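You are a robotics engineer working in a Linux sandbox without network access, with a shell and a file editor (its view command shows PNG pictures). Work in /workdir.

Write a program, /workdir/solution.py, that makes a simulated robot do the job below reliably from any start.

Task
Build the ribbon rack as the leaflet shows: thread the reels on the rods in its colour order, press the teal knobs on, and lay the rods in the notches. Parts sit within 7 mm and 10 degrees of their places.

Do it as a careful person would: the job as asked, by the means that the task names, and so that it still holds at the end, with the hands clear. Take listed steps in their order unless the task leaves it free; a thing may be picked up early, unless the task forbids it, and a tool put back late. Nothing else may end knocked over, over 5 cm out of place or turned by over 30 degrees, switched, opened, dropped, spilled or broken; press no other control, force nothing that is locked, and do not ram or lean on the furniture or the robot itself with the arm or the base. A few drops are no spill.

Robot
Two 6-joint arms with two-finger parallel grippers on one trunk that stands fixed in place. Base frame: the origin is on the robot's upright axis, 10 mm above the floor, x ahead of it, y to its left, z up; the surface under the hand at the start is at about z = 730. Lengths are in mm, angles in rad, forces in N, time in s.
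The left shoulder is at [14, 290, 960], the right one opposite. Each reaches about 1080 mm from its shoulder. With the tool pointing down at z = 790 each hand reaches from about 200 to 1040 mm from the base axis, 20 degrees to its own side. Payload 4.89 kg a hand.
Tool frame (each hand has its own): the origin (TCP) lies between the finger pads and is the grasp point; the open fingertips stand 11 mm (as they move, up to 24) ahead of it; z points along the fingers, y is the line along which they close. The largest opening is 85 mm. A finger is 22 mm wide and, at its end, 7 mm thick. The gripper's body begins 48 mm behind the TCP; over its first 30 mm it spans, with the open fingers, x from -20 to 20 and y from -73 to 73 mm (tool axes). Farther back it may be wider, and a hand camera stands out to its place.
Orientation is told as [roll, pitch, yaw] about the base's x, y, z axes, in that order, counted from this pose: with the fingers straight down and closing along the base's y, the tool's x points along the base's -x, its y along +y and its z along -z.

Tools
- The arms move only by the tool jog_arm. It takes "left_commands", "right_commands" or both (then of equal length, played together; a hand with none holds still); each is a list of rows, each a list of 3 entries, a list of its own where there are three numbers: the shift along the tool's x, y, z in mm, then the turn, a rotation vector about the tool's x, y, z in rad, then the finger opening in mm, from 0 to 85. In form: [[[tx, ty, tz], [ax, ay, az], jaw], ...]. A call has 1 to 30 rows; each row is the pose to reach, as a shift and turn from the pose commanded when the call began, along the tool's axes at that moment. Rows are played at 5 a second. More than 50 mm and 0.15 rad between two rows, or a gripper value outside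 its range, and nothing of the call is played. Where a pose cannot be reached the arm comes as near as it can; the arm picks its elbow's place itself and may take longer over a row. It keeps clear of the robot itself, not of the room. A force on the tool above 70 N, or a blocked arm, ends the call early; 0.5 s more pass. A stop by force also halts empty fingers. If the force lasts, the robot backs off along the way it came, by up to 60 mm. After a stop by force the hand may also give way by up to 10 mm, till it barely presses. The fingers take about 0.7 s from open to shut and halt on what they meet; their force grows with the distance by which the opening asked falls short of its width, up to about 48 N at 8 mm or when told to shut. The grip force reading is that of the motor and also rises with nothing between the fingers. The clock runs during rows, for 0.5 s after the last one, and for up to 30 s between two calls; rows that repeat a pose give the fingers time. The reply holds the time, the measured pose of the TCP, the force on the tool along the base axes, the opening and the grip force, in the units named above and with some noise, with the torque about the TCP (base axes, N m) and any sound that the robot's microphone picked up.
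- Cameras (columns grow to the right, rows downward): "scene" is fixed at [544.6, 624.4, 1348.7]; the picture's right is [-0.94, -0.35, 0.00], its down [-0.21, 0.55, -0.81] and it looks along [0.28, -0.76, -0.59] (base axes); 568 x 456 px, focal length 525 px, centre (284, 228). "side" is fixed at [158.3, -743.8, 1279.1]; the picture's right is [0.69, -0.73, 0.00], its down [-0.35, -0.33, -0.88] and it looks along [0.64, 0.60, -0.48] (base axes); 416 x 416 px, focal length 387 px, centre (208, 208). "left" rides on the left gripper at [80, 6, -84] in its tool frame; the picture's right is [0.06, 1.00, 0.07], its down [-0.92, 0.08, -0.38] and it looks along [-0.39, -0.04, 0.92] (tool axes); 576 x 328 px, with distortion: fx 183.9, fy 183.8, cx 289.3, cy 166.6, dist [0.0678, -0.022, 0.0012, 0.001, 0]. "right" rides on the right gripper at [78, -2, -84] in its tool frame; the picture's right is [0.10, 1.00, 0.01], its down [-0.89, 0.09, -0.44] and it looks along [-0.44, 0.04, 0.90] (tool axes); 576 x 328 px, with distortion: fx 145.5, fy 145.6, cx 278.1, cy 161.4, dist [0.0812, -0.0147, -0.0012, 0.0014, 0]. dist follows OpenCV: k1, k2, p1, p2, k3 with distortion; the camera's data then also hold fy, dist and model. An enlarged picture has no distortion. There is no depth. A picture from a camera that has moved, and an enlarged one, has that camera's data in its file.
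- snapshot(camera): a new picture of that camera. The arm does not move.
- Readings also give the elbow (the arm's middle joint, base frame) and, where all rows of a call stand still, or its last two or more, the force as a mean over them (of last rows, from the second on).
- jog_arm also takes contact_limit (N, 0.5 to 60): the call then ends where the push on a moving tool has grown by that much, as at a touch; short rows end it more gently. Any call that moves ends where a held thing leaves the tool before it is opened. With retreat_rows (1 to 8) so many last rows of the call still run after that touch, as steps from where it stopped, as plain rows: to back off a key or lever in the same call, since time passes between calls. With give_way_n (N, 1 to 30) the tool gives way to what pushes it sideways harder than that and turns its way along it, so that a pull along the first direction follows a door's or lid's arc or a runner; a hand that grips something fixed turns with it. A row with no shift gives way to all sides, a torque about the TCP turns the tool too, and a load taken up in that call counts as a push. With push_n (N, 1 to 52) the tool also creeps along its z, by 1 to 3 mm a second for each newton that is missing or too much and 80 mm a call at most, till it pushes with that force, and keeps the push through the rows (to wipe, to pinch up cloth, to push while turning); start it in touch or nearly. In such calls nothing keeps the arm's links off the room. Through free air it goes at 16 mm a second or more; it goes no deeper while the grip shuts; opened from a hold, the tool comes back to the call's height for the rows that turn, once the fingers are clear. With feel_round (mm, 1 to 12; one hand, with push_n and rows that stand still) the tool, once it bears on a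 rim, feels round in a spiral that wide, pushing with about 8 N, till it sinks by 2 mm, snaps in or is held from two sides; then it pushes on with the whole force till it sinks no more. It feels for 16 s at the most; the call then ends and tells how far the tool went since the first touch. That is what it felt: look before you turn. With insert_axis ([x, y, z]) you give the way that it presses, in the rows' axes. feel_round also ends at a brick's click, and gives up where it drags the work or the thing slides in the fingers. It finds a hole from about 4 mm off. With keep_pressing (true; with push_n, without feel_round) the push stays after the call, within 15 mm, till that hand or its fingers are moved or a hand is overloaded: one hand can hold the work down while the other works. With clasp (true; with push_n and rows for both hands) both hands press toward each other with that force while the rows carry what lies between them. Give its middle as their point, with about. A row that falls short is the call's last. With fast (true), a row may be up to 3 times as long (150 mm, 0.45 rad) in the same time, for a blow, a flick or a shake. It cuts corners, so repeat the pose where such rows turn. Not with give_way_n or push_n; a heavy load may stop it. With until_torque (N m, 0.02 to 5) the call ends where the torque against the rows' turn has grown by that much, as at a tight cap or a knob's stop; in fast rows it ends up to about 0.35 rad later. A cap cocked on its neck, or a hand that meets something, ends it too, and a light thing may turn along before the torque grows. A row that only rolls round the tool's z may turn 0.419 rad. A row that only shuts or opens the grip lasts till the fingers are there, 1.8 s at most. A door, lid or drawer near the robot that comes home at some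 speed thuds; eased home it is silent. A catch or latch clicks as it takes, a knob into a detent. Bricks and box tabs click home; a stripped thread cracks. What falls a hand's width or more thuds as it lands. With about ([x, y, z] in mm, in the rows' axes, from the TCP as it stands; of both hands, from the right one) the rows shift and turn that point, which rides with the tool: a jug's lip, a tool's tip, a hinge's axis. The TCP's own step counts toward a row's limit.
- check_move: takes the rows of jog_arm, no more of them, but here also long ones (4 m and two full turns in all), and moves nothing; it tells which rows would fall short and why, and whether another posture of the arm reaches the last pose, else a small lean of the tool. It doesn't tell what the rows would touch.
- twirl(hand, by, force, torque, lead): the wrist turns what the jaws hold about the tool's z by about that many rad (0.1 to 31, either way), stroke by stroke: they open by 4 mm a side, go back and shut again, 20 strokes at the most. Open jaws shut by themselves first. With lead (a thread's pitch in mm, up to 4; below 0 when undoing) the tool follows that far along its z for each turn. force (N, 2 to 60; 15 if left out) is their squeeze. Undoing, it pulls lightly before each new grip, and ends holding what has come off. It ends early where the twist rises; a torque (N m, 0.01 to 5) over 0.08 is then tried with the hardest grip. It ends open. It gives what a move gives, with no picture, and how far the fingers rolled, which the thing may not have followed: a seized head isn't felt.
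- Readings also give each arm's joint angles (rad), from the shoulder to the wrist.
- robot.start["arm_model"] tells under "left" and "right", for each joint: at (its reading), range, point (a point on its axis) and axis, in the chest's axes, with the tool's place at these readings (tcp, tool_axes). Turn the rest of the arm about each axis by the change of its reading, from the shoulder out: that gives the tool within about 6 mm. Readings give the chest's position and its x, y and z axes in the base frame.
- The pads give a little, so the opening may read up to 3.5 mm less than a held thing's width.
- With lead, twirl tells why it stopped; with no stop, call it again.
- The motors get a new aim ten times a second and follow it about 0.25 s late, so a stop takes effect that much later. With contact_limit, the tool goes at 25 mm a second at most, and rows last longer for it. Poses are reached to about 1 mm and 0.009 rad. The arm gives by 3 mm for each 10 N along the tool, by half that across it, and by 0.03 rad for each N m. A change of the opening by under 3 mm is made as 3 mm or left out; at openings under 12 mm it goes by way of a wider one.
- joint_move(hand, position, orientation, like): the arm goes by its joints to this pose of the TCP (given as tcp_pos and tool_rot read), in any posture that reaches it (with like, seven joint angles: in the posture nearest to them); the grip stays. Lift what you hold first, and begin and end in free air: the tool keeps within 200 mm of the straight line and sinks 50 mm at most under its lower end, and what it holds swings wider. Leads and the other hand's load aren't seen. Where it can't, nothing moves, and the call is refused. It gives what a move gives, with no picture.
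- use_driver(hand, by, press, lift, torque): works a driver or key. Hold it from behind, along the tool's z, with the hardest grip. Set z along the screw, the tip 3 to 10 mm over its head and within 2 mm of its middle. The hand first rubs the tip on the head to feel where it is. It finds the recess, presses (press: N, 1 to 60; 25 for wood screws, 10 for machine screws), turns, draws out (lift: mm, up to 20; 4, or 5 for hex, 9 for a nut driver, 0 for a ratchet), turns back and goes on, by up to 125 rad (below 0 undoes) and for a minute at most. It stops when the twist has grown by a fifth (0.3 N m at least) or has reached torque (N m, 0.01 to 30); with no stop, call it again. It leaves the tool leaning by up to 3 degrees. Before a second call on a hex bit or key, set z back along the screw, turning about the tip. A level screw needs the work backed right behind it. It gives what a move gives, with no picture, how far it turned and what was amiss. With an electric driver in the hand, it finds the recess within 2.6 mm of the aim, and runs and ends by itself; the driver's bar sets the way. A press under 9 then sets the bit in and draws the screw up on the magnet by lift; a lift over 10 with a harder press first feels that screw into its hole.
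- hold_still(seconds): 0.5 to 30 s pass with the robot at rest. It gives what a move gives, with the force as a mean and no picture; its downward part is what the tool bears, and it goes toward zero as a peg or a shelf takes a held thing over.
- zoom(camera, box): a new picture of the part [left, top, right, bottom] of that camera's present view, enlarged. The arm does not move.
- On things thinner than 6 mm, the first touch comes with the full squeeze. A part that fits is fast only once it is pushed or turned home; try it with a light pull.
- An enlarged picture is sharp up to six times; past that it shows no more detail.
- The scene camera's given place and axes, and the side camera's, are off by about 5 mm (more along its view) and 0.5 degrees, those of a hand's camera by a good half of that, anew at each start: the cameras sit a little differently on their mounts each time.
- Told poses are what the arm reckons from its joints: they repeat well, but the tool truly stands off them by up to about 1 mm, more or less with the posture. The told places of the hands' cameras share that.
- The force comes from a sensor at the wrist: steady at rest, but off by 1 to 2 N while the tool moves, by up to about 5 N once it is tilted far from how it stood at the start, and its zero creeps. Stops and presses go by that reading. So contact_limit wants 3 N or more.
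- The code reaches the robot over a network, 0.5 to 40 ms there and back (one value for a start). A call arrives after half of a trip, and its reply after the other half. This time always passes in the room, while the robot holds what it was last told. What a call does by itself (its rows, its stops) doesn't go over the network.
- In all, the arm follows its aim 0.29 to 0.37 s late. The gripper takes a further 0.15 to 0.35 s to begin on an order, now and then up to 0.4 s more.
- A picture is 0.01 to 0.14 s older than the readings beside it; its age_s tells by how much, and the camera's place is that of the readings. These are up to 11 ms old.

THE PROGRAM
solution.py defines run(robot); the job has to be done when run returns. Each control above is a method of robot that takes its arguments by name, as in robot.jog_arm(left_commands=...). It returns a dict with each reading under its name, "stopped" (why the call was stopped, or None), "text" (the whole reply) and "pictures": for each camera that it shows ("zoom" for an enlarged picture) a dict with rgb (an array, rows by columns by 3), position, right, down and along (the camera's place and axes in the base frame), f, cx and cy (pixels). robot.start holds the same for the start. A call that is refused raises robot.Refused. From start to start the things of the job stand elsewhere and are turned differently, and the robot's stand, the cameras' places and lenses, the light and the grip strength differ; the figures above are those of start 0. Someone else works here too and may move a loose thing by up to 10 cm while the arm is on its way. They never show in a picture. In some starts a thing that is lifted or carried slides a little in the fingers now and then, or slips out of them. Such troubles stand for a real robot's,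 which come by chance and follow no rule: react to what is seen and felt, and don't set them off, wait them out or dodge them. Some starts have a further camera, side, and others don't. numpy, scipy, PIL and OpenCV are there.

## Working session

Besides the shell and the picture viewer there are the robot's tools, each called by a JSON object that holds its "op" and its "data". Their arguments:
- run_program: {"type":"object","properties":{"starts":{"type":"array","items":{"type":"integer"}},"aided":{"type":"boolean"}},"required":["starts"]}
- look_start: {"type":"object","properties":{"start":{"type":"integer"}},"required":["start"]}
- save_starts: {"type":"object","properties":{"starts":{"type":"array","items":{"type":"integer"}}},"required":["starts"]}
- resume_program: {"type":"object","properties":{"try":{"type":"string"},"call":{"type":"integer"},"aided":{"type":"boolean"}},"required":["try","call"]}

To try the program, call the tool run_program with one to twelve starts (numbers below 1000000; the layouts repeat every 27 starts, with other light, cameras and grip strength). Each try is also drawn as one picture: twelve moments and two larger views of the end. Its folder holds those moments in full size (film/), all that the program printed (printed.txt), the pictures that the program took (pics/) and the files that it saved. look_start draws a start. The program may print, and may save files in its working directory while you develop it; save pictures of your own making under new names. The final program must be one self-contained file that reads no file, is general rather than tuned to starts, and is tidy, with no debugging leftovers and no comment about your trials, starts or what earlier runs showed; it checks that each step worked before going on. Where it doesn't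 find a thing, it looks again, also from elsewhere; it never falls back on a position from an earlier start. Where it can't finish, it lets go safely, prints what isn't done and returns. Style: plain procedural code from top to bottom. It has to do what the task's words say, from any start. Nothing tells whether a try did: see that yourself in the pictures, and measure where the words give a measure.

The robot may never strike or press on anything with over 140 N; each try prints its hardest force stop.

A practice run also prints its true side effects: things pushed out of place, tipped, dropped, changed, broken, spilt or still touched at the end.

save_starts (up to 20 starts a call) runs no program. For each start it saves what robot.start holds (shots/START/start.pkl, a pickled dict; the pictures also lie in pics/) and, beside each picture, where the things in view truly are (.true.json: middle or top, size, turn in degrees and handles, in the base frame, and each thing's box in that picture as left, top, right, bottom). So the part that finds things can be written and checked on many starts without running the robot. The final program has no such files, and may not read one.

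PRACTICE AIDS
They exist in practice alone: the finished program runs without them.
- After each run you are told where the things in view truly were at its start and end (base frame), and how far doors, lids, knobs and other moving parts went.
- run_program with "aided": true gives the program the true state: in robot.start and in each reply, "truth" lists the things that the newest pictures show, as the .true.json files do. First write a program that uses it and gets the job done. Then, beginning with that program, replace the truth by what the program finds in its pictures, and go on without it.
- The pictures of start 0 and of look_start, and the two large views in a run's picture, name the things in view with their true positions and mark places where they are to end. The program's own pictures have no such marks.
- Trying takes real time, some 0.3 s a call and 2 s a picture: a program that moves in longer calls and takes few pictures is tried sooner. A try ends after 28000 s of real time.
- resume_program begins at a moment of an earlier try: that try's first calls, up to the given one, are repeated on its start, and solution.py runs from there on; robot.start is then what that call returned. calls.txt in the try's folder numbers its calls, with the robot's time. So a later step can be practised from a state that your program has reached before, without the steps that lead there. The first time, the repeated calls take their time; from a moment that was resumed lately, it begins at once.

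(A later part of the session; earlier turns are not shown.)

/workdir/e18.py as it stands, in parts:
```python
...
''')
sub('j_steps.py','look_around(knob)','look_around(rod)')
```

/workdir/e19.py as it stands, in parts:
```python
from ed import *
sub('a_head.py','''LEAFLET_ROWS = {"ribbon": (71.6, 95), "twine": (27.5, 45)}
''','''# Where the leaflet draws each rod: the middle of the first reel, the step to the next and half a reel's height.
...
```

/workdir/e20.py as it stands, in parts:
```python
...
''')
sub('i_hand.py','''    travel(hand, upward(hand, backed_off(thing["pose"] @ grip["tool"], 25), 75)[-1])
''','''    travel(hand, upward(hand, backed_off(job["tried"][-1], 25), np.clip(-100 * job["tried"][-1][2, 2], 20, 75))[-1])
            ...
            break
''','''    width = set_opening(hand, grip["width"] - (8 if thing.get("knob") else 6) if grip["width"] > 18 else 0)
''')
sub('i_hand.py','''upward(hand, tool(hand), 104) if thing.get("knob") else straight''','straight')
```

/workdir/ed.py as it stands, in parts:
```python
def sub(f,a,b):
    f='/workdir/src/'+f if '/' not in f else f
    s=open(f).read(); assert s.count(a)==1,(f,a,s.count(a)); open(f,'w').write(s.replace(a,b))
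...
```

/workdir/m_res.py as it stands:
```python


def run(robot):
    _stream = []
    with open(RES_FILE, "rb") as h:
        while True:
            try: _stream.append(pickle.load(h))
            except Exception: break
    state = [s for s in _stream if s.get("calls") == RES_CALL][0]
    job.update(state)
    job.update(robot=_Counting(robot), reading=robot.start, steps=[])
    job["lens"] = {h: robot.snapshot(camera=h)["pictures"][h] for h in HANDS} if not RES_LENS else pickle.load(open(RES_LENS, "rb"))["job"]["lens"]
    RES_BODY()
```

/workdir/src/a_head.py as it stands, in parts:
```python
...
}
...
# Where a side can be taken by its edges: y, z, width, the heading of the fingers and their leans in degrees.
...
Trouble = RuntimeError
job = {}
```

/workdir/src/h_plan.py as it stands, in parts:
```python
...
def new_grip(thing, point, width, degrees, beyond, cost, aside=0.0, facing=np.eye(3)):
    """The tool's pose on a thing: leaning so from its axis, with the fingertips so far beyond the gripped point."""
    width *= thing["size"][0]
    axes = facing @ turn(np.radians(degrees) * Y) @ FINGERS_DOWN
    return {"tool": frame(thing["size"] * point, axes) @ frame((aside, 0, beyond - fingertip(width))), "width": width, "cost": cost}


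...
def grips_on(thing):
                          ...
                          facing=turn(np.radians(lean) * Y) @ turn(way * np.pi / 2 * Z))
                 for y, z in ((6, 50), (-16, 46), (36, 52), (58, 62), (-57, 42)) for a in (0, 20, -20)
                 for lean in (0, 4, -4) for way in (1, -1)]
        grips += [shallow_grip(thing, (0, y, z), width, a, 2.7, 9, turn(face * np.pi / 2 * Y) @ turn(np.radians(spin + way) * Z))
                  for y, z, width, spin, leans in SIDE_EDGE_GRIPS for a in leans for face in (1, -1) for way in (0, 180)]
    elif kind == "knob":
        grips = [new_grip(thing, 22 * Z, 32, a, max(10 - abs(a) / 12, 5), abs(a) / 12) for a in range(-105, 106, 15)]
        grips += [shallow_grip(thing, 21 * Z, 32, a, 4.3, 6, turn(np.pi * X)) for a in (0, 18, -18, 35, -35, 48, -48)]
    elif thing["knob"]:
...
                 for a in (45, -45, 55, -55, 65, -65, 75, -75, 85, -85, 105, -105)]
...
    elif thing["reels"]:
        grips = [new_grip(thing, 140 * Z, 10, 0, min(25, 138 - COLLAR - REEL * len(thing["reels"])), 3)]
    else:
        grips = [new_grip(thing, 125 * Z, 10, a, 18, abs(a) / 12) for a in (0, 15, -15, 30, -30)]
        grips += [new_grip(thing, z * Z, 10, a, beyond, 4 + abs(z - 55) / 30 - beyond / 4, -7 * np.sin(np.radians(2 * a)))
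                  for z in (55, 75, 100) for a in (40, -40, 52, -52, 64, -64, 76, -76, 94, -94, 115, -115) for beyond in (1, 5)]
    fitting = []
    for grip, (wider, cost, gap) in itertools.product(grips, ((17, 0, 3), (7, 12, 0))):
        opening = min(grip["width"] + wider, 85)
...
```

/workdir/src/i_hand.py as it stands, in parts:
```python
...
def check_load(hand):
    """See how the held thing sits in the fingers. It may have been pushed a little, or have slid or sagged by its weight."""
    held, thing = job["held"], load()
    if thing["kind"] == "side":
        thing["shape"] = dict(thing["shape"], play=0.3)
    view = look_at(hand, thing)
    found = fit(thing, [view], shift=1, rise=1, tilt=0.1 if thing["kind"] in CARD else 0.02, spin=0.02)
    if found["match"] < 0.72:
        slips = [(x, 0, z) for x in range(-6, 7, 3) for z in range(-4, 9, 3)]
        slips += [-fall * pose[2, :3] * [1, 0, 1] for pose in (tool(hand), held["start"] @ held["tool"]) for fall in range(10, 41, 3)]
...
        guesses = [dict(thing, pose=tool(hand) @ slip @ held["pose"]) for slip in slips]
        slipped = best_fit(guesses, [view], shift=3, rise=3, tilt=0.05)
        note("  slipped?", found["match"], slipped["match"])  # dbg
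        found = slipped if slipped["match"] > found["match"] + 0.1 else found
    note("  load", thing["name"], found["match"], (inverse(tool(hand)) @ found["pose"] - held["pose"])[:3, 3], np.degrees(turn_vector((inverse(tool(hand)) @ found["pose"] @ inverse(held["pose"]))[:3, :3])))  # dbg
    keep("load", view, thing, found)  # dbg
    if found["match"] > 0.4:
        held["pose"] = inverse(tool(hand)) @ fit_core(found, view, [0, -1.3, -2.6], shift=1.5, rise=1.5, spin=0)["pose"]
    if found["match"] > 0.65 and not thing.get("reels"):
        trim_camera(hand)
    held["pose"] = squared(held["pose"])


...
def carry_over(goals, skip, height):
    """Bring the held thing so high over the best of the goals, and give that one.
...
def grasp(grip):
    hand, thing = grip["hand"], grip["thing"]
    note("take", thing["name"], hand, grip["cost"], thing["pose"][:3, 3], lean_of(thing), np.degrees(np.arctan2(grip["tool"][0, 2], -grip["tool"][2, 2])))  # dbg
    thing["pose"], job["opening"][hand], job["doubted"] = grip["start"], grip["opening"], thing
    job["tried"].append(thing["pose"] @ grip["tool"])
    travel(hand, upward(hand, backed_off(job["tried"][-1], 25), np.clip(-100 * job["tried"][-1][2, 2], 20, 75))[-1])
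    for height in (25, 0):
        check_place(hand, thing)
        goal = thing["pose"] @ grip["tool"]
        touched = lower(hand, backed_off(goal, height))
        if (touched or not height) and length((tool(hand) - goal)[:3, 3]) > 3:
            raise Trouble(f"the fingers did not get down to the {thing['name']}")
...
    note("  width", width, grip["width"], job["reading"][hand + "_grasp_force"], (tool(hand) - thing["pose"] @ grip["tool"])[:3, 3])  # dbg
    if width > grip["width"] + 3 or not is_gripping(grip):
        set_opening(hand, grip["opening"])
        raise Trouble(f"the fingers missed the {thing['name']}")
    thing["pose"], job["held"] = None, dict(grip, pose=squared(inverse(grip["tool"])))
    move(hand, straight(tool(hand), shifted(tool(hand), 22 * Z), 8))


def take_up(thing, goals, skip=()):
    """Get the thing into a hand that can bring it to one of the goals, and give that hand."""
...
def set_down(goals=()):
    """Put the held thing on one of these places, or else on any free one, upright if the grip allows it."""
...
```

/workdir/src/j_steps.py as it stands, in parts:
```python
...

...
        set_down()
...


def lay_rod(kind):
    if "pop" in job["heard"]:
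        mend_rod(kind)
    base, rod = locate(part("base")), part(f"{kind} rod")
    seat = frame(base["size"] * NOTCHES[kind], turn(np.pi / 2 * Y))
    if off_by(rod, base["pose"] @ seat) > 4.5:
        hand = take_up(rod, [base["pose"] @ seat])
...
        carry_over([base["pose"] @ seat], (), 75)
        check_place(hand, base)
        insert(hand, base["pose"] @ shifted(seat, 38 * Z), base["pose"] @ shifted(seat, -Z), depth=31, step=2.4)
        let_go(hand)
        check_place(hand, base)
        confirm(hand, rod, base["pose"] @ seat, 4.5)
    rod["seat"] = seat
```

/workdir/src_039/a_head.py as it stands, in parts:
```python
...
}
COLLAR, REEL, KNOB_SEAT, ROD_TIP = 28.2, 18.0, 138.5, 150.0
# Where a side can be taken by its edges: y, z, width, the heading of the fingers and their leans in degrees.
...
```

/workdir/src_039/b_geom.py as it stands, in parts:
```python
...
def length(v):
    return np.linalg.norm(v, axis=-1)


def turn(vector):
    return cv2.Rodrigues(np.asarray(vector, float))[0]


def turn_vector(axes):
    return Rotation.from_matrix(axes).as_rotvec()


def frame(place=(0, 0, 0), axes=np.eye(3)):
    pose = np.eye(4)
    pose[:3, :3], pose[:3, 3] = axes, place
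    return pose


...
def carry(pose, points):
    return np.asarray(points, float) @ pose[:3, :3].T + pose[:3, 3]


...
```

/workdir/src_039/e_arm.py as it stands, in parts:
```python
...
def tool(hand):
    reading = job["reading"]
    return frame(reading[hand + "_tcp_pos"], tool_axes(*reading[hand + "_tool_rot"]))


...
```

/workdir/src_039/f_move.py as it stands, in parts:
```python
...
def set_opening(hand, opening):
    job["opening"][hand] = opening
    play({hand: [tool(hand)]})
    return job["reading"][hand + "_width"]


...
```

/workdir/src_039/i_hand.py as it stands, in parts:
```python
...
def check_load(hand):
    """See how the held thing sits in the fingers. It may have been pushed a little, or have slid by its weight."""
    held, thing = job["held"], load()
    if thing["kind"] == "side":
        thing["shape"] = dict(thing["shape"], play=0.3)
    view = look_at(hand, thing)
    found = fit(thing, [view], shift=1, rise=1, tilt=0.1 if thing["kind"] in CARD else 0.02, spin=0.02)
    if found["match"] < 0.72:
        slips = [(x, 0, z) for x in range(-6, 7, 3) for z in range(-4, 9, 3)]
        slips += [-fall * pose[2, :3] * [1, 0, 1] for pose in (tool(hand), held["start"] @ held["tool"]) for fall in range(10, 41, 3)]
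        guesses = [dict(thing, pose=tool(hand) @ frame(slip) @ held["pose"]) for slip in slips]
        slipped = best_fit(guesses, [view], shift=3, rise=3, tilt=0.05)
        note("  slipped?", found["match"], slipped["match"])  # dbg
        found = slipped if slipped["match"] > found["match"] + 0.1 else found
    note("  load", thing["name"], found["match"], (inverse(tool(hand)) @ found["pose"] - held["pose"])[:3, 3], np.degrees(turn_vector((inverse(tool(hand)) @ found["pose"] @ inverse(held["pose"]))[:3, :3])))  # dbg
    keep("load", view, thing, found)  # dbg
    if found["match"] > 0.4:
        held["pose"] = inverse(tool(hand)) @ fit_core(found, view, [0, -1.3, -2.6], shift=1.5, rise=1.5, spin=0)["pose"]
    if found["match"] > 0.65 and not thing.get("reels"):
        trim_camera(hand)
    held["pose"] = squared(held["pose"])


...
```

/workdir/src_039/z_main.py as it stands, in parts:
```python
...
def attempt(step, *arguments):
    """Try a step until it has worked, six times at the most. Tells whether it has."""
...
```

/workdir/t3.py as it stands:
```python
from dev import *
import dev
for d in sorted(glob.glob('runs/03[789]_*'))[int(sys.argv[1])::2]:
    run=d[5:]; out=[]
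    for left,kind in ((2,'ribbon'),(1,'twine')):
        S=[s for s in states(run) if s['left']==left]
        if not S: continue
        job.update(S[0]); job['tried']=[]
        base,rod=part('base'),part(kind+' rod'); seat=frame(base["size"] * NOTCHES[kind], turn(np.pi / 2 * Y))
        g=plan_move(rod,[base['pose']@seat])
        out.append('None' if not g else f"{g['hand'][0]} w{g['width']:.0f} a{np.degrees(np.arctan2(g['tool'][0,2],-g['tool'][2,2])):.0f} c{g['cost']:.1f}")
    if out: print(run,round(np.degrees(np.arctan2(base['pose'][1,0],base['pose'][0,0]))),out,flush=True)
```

View /workdir/v/a.png

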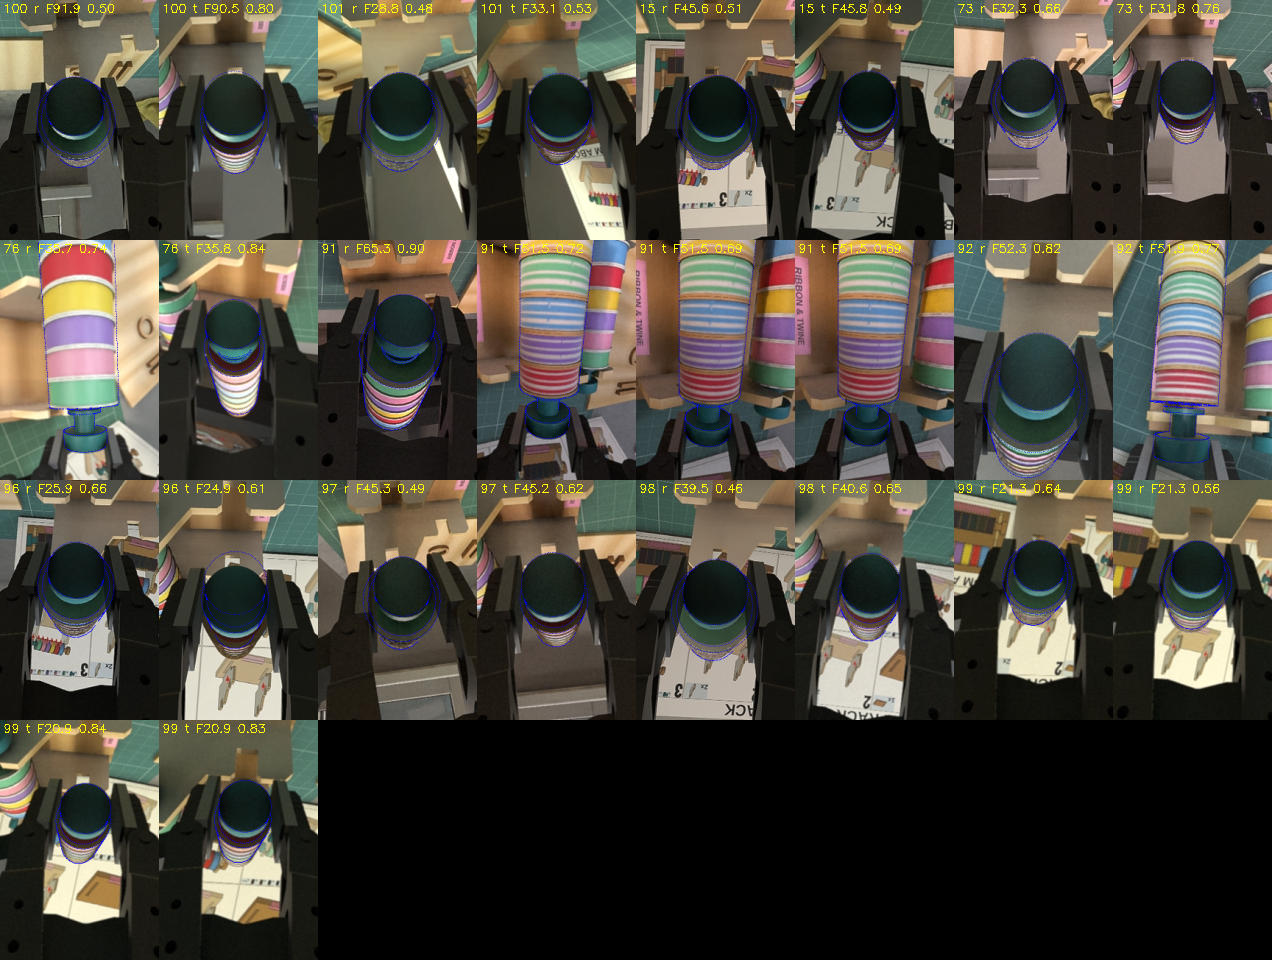

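```bash
cd /workdir && cat > e23.py <<'EOF'
from ed import *
sub('a_head.py','COLLAR, REEL, KNOB_SEAT, ROD_TIP = 28.2, 18.0, 138.5, 150.0','COLLAR, REEL, KNOB_SEAT, ROD_TIP, KNOB_HEAD = 28.2, 18.0, 138.5, 150.0, 160.5')
s=open('/workdir/src/h_plan.py').read()
a=s.index('    elif thing["knob"]:'); b=s.index('    elif thing["reels"]:')
s=s[:a]+'''    elif thing["knob"]:
        reel = thing["reels"][0]
        grips = [new_grip(thing, (COLLAR + 3 * REEL) * Z, 2 * reel["shape"]["drums"][0][0], a, 11,
                          abs(abs(a) - 62) / 15 + (a < 0) + 35 * (reel["kind"] == "twine"))
                 for a in (45, -45, 55, -55, 65, -65, 75, -75, 85, -85, 105, -105)]
        grips += [dict(new_grip(thing, KNOB_HEAD * Z, 32, a, 2 + 1.5 / np.cos(np.radians(a)), cost, 7 * np.sign(a)), by_knob=True)
                  for a, cost in ((70, 0), (77, 0), (83, 2), (63, 5), (-70, 2), (-77, 2), (-83, 3), (-60, 3), (-45, 5))
                  if not thing.get("sags")]
'''+s[b:]
open('/workdir/src/h_plan.py','w').write(s)
sub('i_hand.py','''or have slid by its weight."""''','''or have slid or sagged by its weight."""''')
sub('i_hand.py','''        guesses = [dict(thing, pose=tool(hand) @ frame(slip) @ held["pose"]) for slip in slips]
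''','''        slips = [frame(slip) for slip in slips]
        if held.get("by_knob"):
            pivot = carry(held["pose"], thing["size"] * KNOB_HEAD * Z)
            slips += [frame(pivot, turn(angle * Y)) @ frame(-pivot) for angle in np.arange(-1, 1, 0.04)]
        guesses = [dict(thing, pose=tool(hand) @ slip @ held["pose"]) for slip in slips]
''')
sub('i_hand.py','''    width = set_opening(hand, grip["width"] - (8 if thing.get("knob") else 6) if grip["width"] > 18 else 0)
''','''    width = set_opening(hand, 0 if grip["width"] < 18 or grip.get("by_knob") else grip["width"] - 6)
''')
sub('j_steps.py','''        hand = take_up(rod, [base["pose"] @ seat])
        carry_over([base["pose"] @ seat], (), 75)
''','''        hand = take_up(rod, [base["pose"] @ seat])
        if job["held"].get("by_knob"):
            try_level(rod, base["pose"] @ seat)
        carry_over([base["pose"] @ seat], (), 75)
''')
sub('j_steps.py','''def lay_rod(kind):''','''def try_level(rod, goal):
    """Hold a rod level by its knob, high over the rack. One that sags is put down, to be taken by its reels."""
    carry_over([goal], (), 220)
    if length(turn_vector((job["held"]["pose"] @ job["held"]["tool"])[:3, :3])) > 0.06:
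        rod["sags"] = True
        set_down()
        raise Trouble(f"the {rod['name']} sags when held by its knob")


def lay_rod(kind):''')
EOF
python e23.py && ./build.sh
python - <<'EOF'
import numpy as np
for a in (45,60,63,70,77,83):
    b=2+1.5/np.cos(np.radians(a)); print(a,round(b,1),round(4*np.sin(np.radians(a))+b*np.cos(np.radians(a)),1))
EOF
python t3.py 0 > v/o0.txt & python t3.py 1 > v/o1.txt; wait; cat v/o0.txt v/o1.txt | tr -d "'[]," | cut -c10- | paste - - 
cat > b4.py <<'EOF'
def RES_BODY():
    job["heard"] = set()
    print(attempt(lay_rod, "ribbon"), attempt(lay_rod, "twine"), attempt(withdraw))
EOF
./res.sh 041_start51 487 b4.py
```

```text
1815 solution.py
45 4.1 5.7
60 5.0 6.0
63 5.3 6.0
70 6.4 5.9
77 8.7 5.8
83 14.3 5.7
63 160 r w48 a-65 c1.1 l w30 a-70 c12.6	65 22 l w49 a-65 c1.4 l w31 a60 c13.5
67 102 l w49 a-65 c1.2 l w31 a-70 c11.8	70 83 r w48 a-65 c1.5 l w31 a-70 c12.5
72 -171 l w47 a-65 c1.1 l w30 a-70 c13.5	74 141 r w48 a-55 c1.6 l w31 a-70 c12.3
73 106 l w49 a-65 c1.3 l w31 a-70 c11.8	79 173 l w50 a-65 c1.4 r w32 a-70 c11.0
81 172 r w48 a-65 c1.2 r w31 a-70 c12.5	83 -180 r w50 a-55 c1.3 l w32 a-70 c11.1
85 133 l w49 a-65 c1.4 r w31 a-70 c11.7	84 55 l w47 a-65 c1.3 l w30 a-70 c14.2
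87 -85 r w49 a-65 c1.3 r w31 a-70 c12.4	89 -92 r w49 a-65 c1.4 l w31 a-70 c11.8
91 12 l w50 a-65 c2.0 l w32 a-83 c30.8	93 -141 l w47 a-55 c1.6 r w30 a-70 c13.3
95 118 l w50 a-65 c1.3 l w32 a-70 c11.6	64 12 l w50 a-65 c1.6 l w32 a83 c31.7
66 -141 r w47 a-55 c1.5 r w30 a-70 c13.3	68 118 l w50 a-65 c1.3 l w32 a-70 c11.6
73 106 l w49 a-65 c1.3 r w31 a-70 c12.1	75 -30 r w47 a-65 c1.7 r w30 a-70 c13.3
76 -11 r w48 a-65 c3.0 r w31 a-70 c14.0	78 -81 r w48 a-65 c1.8 r w30 a-70 c12.8
80 -5 r w49 a-65 c2.3 r w31 a60 c13.0	82 177 l w47 a-65 c1.2 r w30 a-70 c13.4
86 -70 r w48 a-65 c1.8 r w31 a-70 c12.5	88 120 r w49 a-65 c1.4 l w31 a-70 c12.1
90 160 r w48 a-65 c1.1 l w31 a-70 c12.5	92 23 l w49 a-65 c1.4 l w31 a60 c13.6
94 102 l w49 a-65 c1.2 l w31 a-70 c11.7	96 -174 l w49 a-65 c1.4 r w31 a-70 c11.5
```

{"op": "resume_program", "data": {"try": "041_start51", "call": 487, "aided": true}}

```text
start 51: the program ran to its end; ended at 814 s after 43 calls; force stops 0; side effects: none; picture: runs/042_start51/film.png
truly, at the start (base frame, mm): ribbon rack base middle [653.0, -89.0, 757.0], turned -81.0 degrees; rack side middle [747.0, 181.0, 806.0], turned 85.0 degrees; reel rod middle [775.0, 132.0, 827.0], turned 142.0 degrees; pink twine reel middle [678.0, 129.0, 764.0], turned 42.0 degrees; yellow twine reel middle [483.0, -490.0, 760.0], turned 76.0 degrees; green twine reel middle [684.0, 245.0, 764.0], turned 98.0 degrees; blue twine reel middle [485.0, -251.0, 764.0], turned 42.0 degrees; purple twine reel middle [589.0, 45.0, 757.0], turned -58.0 degrees; red twine reel middle [628.0, -272.0, 764.0], turned -94.0 degrees; rack side middle [724.0, -407.0, 806.0], turned 77.0 degrees; reel rod middle [580.0, -354.0, 827.0], turned -162.0 degrees; blue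 ribbon reel middle [749.0, -218.0, 757.0], turned -142.0 degrees; red ribbon reel middle [683.0, 317.0, 762.0], turned 126.0 degrees; yellow ribbon reel middle [776.0, -391.0, 763.0], turned 87.0 degrees; purple ribbon reel middle [457.0, 187.0, 761.0], turned 151.0 degrees; pink ribbon reel middle [596.0, 185.0, 764.0], turned 90.0 degrees
truly, at the end (base frame, mm): ribbon rack base middle [655.0, -90.0, 757.0], turned -81.0 degrees; rack side middle [644.0, -29.0, 801.0], turned 10.0 degrees; reel rod middle [620.0, -88.0, 803.0], turned -170.0 degrees; pink twine reel middle [613.0, -53.0, 802.0], turned 10.0 degrees; yellow twine reel middle [616.0, -70.0, 802.0], turned -170.0 degrees; green twine reel middle [619.0, -87.0, 802.0], turned -170.0 degrees; blue twine reel middle [622.0, -103.0, 802.0], turned -170.0 degrees; purple twine reel middle [625.0, -120.0, 802.0], turned 10.0 degrees; red twine reel middle [628.0, -137.0, 802.0], turned 10.0 degrees; rack side middle [665.0, -151.0, 801.0], turned 9.0 degrees; reel rod middle [687.0, -77.0, 836.0], turned 10.0 degrees; blue ribbon reel middle [681.0, -42.0, 835.0], turned 10.0 degrees; red ribbon reel middle [684.0, -58.0, 835.0], turned 10.0 degrees; yellow ribbon reel middle [687.0, -75.0, 835.0], turned -170.0 degrees; purple ribbon reel middle [690.0, -95.0, 835.0], turned -170.0 degrees; pink ribbon reel middle [693.0, -113.0, 835.0], turned 10.0 degrees
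True True True
```

```bash
cd /workdir && sed 's/  */ /g' runs/042_start51/log.txt | cut -c1-140; grep -n "by_knob\|sags" src/*.py | cut -c1-150
```

```text
 736.7 STEP lay_rod ('ribbon',) 0 call 487
 736.7 take ribbon rod right 1.74 [608.42 111.95 756. ] 0.0 -65.0
 742.0 place ribbon rod 0.9 [-0.83 -1.34 -0.04]
 742.0 core 0.36 [-0.01 0.23 -0.02]
 744.5 place ribbon rod 0.86 [-0.21 -0.18 -0.07]
 744.5 core 0.45 [ 0.14 0.14 -0.05]
 747.8 width 46.8 47.69 18.1 [-0.01 -0.71 -0.2 ]
 755.3 slipped? 0.6 0.83
 755.3 load ribbon rod 0.83 [-3.28 0.37 5.38] [-0.11 0. -0.28]
 755.3 core 0.67 [-0.1 -0.14 0.66]
 755.3 place base 0.69 [-2.9 -1.2 0.01]
 761.6 stop stopped in row 11 (right hand): the force on the tool changed by as much as was asked; the
 761.6 in [-0.4 -0.31 23.14] [0. 0. 0.] [0.6, 1.5, 1.2]
 762.7 load ribbon rod 0.83 [ 0.13 -0.07 0.7 ] [0.08 0.29 0.16]
 762.7 core 0.64 [ 0.12 -0.33 0.99]
 766.6 stop stopped in row 11 (right hand): the force on the tool changed by as much as was asked; the
 766.6 in [ 2.38 -0.05 23.41] [2.4 0. 0. ] [0.3, 1.0, 1.1]
 767.7 load ribbon rod 0.82 [ 0.37 -0. 0.66] [-0.01 0.1 -0.04]
 767.7 core 0.64 [ 0.07 -0.26 0.65]
 773.5 in [1.25 2.23 2.02] [1.2 2.08 0. ] [1.4, 2.0, 2.9]
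 776.6 place base 0.65 [ 0.93 -0.34 0.01]
 776.6 place ribbon rod 0.7 [ 0.18 1.74 -0.01]
 776.6 core 0.59 [-0.03 0.51 0.04]
 776.6 STEP lay_rod ('twine',) 0 call 511
 776.6 take twine rod right 12.68 [491.25 -56.2 746.74] 0.0 -70.0
 782.6 place twine rod 0.9 [-2.45 -1.22 0.01]
 782.6 core 0.46 [-0.47 0.1 0.01]
 784.8 place twine rod 0.94 [0.1 0.03 0.01]
 784.8 core 0.49 [-0.51 -0.04 0.02]
 788.8 width 30.1 30.52 32.2 [-0.51 0.04 -0.11]
 795.5 load twine rod 0.83 [-0.27 -0.16 0.71] [0.05 0.21 0.13]
 795.5 core 0.5 [-0.35 1.16 -0.14]
 797.7 load twine rod 0.88 [ 0.08 -0.33 0.61] [0.02 0.12 0.05]
 797.7 core 0.52 [-0.07 -0.32 0.53]
 797.7 aside? 0.41 0.79
 797.7 place base 0.79 [-0.2 3.5 0. ]
 805.4 in [-1.13 -0.28 2.48] [0. 0. 0.] [0.1, 0.8, 5.2]
 808.9 place base 0.85 [ 0.02 -0.09 -0.01]
 808.9 place twine rod 0.88 [ 0.24 -0.77 -0.03]
 808.9 core 0.75 [ 0.05 -0.1 -0.04]
 808.9 STEP withdraw () 0 call 529
src/h_plan.py:53:        grips += [dict(new_grip(thing, KNOB_HEAD * Z, 32, a, 2 + 1.5 / np.cos(np.radians(a)), cost, 7 * np.sign(a)), by_knob=True)
src/h_plan.py:55:                  if not thing.get("sags")]
src/i_hand.py:112:        if held.get("by_knob"):
src/i_hand.py:193:    width = set_opening(hand, 0 if grip["width"] < 18 or grip.get("by_knob") else grip["width"] - 6)
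src/j_steps.py:150:    """Hold a rod level by its knob, high over the rack. One that sags is put down, to be taken by its reels."""
src/j_steps.py:153:        rod["sags"] = True
src/j_steps.py:155:        raise Trouble(f"the {rod['name']} sags when held by its knob")
src/j_steps.py:165:        if job["held"].get("by_knob"):
```

```bash
cd /workdir && ls && cat build.sh && cat res.sh && cat b4.py
```

```text
__pycache__
b1.py
b2.py
b3.py
b4.py
build.sh
dbg.py
dev.py
e1.py
e10.py
e11.py
e12.py
e13.py
e14.py
e15.py
e16.py
e17.py
e18.py
e19.py
e2.py
e20.py
e21.py
e22.py
e23.py
e3.py
e4.py
e5.py
e6.py
e7.py
e8.py
e9.py
ed.py
fix0.pkl
fp.py
lf.py
lf2.py
lg.sh
lib0.py
lib1.py
lk.py
m_res.py
m_survey.py
mc.py
mont.py
o.py
o1.txt
o2.txt
pf.py
pics
reg.py
reg2.py
res.sh
runs
shots
solution.py
src
src_024
src_027
src_030
src_031
src_038
src_039
st.py
start0
t.py
t1.py
t10.py
t11.py
t12.py
t2.py
t20.py
t21.py
t22.py
t23.py
t24.py
t25.py
t26.py
t27.py
t28.py
t3.py
t30.py
t31.py
t32.py
t33.py
t34.py
t35.py
t36.py
t37.py
t38.py
t39.py
t4.py
t40.py
t41.py
t42.py
t43.py
t44.py
t45.py
t5.py
t6.py
t7.py
t8.py
t9.py
tr.py
v
x1.py
x2.py
#!/bin/bash
# usage: build.sh [main file] ; FINAL=1 strips debug lines
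cd /workdir
main=${1:-src/z_main.py}
if [ -n "$FINAL" ]; then cat src/[a-y]_*.py $main | grep -v '# dbg' > solution.py
else cat src/[a-y]_*.py dbg.py $main > solution.py; fi
python -m py_compile solution.py && wc -l solution.py
#!/bin/bash
# res.sh RUN CALL bodyfile : builds a solution.py that resumes at a step start
cd /workdir
python - "$@" <<'P'
import sys,glob,re
run,call,body=sys.argv[1:4]
s=''.join(open(f).read() for f in sorted(glob.glob('src/[a-y]_*.py')))+open('dbg.py').read()
s+=re.sub(r'def run\(robot\):.*','',open('src/z_main.py').read(),flags=re.S)
s+=f'\nRES_FILE="/workdir/runs/{run}/states.pkl"; RES_LENS="/workdir/runs/{run}/tour1.pkl"; RES_CALL={call}\n'+open(body).read()+open('m_res.py').read()
open('solution.py','w').write(s)
P
python -m py_compile solution.py
def RES_BODY():
    job["heard"] = set()
    print(attempt(lay_rod, "ribbon"), attempt(lay_rod, "twine"), attempt(withdraw))
```

```bash
cd /workdir && cat src/j_steps.py src/z_main.py
```

```text
# ---------------------------------------------------------------- the steps of the job

def off_by(thing, pose):
    """How far a thing is from a pose, in mm; a turn about a round thing's axis doesn't count."""
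    if thing["pose"] is None:
        return np.inf
    points = rectangle(0, 0, -40, 40, 0) if thing["kind"] == "side" else [0 * Z, 2 * own_points(thing, middle_of(thing)) + 5 * Z]
    return length(points_of(thing, points) - points_of(dict(thing, pose=pose), points)).max()


def nearest_loose(kind, pose):
    loose = [thing for thing in job["things"] if thing["kind"] == kind and "seat" not in thing]
    return min(loose, key=lambda thing: 0 if thing is job["held"].get("thing") else off_by(thing, pose))


def on_rod(rod, height):
    return rod["pose"] @ frame(rod["size"] * height * Z)


def confirm(hand, thing, pose, slack):
    """After letting go, see that the thing has come to rest in this pose."""
    thing["pose"] = pose
    check_place(hand, thing)
    if off_by(thing, pose) > slack:
        raise Trouble(f"the {thing['name']} is not in its place")


def join(rod, thing):
    """From now on the reel or knob is a part of the rod."""
    job["things"] = [other for other in job["things"] if other is not thing]
    rod.update({"knob": thing} if thing["kind"] == "knob" else {"reels": rod["reels"] + [thing]})
    rod["shape"], job["doubted"] = rod_shape(rod["reels"], rod["knob"]), rod


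def stand_rod(kind, slack=4.0):
    """See to it that the rod stands on its head, with room round it, where both hands reach it."""
    rod = part(f"{kind} rod")
    if rod is not job["held"].get("thing"):
        merit = standing_places(rod, locate(rod)["pose"][None, :3, 3])[1][0]
        if lean_of(rod) < 3 and (rod["reels"] or merit > free_places(rod)[0][1] - slack):
            rod["pose"] = frame(rod["pose"][:3, 3])
            return rod
    goals = resting_goals(rod, False)
    take_up(rod, goals)
    set_down(goals)
    if lean_of(rod) > 3:
        raise Trouble(f"the {kind} rod does not stand yet")
    return rod


def ready_rod(kind):
    """Bring a rod to its working place at once, unless a side has to go first."""
    rod = part(f"{kind} rod")
    if job["held"] or (rod["pose"] is not None and plan_move(rod, resting_goals(rod, False))):
        stand_rod(kind, slack=2.0)


def seat_side(slot):
    base = locate(part("base"))
    seat = frame(base["size"] * slot)
    side = nearest_loose("side", base["pose"] @ seat)
    if off_by(side, base["pose"] @ seat) > 3:
        hand = take_up(side, [base["pose"] @ seat])
        carry_over([base["pose"] @ seat], (), 75)
        check_place(hand, base)
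        insert(hand, base["pose"] @ shifted(seat, 22 * Z), base["pose"] @ shifted(seat, -1.5 * Z), depth=11.5, step=1.3)
        let_go(hand)
        check_place(hand, base)
        confirm(hand, side, base["pose"] @ seat, 3)
    side["seat"] = seat


def find_hidden():
    """Look for the parts that the sides hid where they stood."""
    if len(placed_things()) < len(job["things"]):
        search_table()


def is_on(rod, thing, height):
    return rod["pose"] is not None and off_by(thing, on_rod(rod, height)) < 4


def slip_on(thing, rod, start, end, rest):
    """Take a reel or knob over the rod's tip from one height on the rod to another, and let it slide to its rest."""
    hand = take_up(thing, [on_rod(rod, end)], [rod["name"]])
    carry_over([on_rod(rod, end)], [rod["name"]], start + 55 - end)
    check_place(hand, rod)
    insert(hand, on_rod(rod, start), on_rod(rod, end), depth=11.5, step=1.4)
    let_go(hand)
    confirm(hand, thing, on_rod(rod, rest), 12)
    if off_by(thing, on_rod(rod, rest)) > 2.5:
        rod["pose"] = shifted(rod["pose"], (thing["pose"] - rod["pose"])[:3, 3] * [1, 1, 0])


def thread_reel(kind):
    rod = part(f"{kind} rod")
    reel, height = part(rod["order"][len(rod["reels"])]), COLLAR + REEL * (len(rod["reels"]) + 0.5)
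    if not is_on(rod, reel, height):
        slip_on(reel, stand_rod(kind), ROD_TIP + 15, max(95, height + 2), height)
    join(rod, reel)


def press_knob(kind):
    rod = stand_rod(kind)
    knob = nearest_loose("knob", on_rod(rod, KNOB_SEAT))
    if not is_on(rod, knob, KNOB_SEAT + 1):
        job["heard"].discard("snap")
        slip_on(knob, rod, ROD_TIP + 6, KNOB_SEAT + 2, KNOB_SEAT + 1)
    top = on_rod(rod, KNOB_SEAT + 28)
    top[:2, 3] = knob["pose"][:2, 3]
    poses = spun(knob, top) @ frame(fingertip(0) * Z, FINGERS_DOWN)
    (cost, index), hand = min(((easiest(hand, poses, 0, [rod["name"], knob["name"]]), hand) for hand in HANDS),
                              key=lambda choice: choice[0][0] + length((tool(choice[1]) - top)[:3, 3]) / 100)
    if index is None:
        raise Trouble("no hand can press on the knob")
    job["opening"][hand] = 0
    travel(hand, shifted(poses[index], 40 * Z))
    check_place(hand, knob)
    adjust(hand, shifted(poses[index], 8 * Z))
    lower(hand, shifted(poses[index], -4 * Z), 1.5)
    for force in (15, 25, 37, 52):
        push_down(hand, force)
        note("  press", force, job["heard"], (tool(hand) - poses[index])[:3, 3], job["reading"][hand + "_wrist_force"])  # dbg
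        if "snap" in job["heard"]:
            break
    proud = (tool(hand) - poses[index])[2, 3]
    move(hand, upward(hand, tool(hand), 70))
    if "snap" not in job["heard"] and not -3 < proud < 1.5:
        raise Trouble("the knob did not snap on")
    join(rod, knob)
    job["heard"].clear()


def mend_rod(kind):
    """After its knob has come off: stand the rod up again, see where the knob is, and press it on anew."""
    rod = part(f"{kind} rod")
    if rod["knob"]:
        if job["held"]:
            set_down()
        knob = dict(rod["knob"], pose=on_rod(locate(rod), KNOB_SEAT))
        job["things"].append(knob)
        rod.update(knob=None, shape=rod_shape(rod["reels"], None))
        look_around(rod)
    press_knob(kind)


def try_level(rod, goal):
    """Hold a rod level by its knob, high over the rack. One that sags is put down, to be taken by its reels."""
    carry_over([goal], (), 220)
    if length(turn_vector((job["held"]["pose"] @ job["held"]["tool"])[:3, :3])) > 0.06:
        rod["sags"] = True
        set_down()
        raise Trouble(f"the {rod['name']} sags when held by its knob")


def lay_rod(kind):
    if "pop" in job["heard"]:
        mend_rod(kind)
    base, rod = locate(part("base")), part(f"{kind} rod")
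    seat = frame(base["size"] * NOTCHES[kind], turn(np.pi / 2 * Y))
    if off_by(rod, base["pose"] @ seat) > 4.5:
        hand = take_up(rod, [base["pose"] @ seat])
        if job["held"].get("by_knob"):
            try_level(rod, base["pose"] @ seat)
        carry_over([base["pose"] @ seat], (), 75)
        check_place(hand, base)
        insert(hand, base["pose"] @ shifted(seat, 38 * Z), base["pose"] @ shifted(seat, -Z), depth=31, step=2.4)
        let_go(hand)
        check_place(hand, base)
        confirm(hand, rod, base["pose"] @ seat, 4.5)
    rod["seat"] = seat


def recover(anew):
    """After a trouble: lift the hands clear, see how things stand where it happened, and perhaps give up the grip."""
    for hand in HANDS:
        move(hand, climb(hand, tool(hand), 195))
    if job["doubted"] and job["doubted"]["pose"] is not None:
        look_around(job["doubted"])
    if anew and job["held"]:
        set_down()


def attempt(step, *arguments):
    """Try a step until it has worked, six times at the most. Tells whether it has."""
    job.update(doubted=None, unmoved=None, tried=[])
    for count in range(6):
        try:
            note("STEP", step.__name__, arguments, count, "call", job.get("calls"))  # dbg
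            keep_state(step, arguments, count)  # dbg
            if count:
                recover(anew=count == 3)
            step(*arguments)
            return True
        except (Trouble, job["robot"].Refused) as trouble:
            note("TROUBLE", trouble)  # dbg
            print(f"Trouble: {trouble}")
    return False


def withdraw():
    """Put down whatever is held, and take both hands away from the work."""
    if job["held"]:
        set_down()
    for hand in HANDS:
        park(hand)


def run(robot):
    job.update(robot=robot, reading=robot.start, lens=robot.start["pictures"], opening={hand: 85 for hand in HANDS},
               held={}, heard=set(), tours=0, bench=np.eye(4), clutter=cKDTree(np.empty((0, 3))))
    job["mount"] = {hand: inverse(tool(hand)) @ told_camera(job["lens"][hand]) for hand in HANDS}
    steps = [("find the parts and read the leaflet", survey)]
    steps += [(f"stand the {kind} rod up", ready_rod, kind) for kind in CARD]
    steps += [(f"put side {k + 1} into its slot", seat_side, slot) for k, slot in enumerate(SLOTS)]
    steps += [("find the remaining parts", find_hidden)]
    steps += [(f"thread {kind} reel {k + 1}", thread_reel, kind) for kind in CARD for k in range(len(COLOURS))]
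    steps += [(f"press a knob onto the {kind} rod", press_knob, kind) for kind in CARD]
    steps += [(f"lay the {kind} rod into its notches", lay_rod, kind) for kind in CARD]
    steps = begin_debug(steps)  # dbg
    while steps and attempt(*steps[0][1:]):
        steps.pop(0)
    attempt(withdraw)
    print("Not done: " + "; ".join(step[0] for step in steps) if steps else "The ribbon rack is built.")
```

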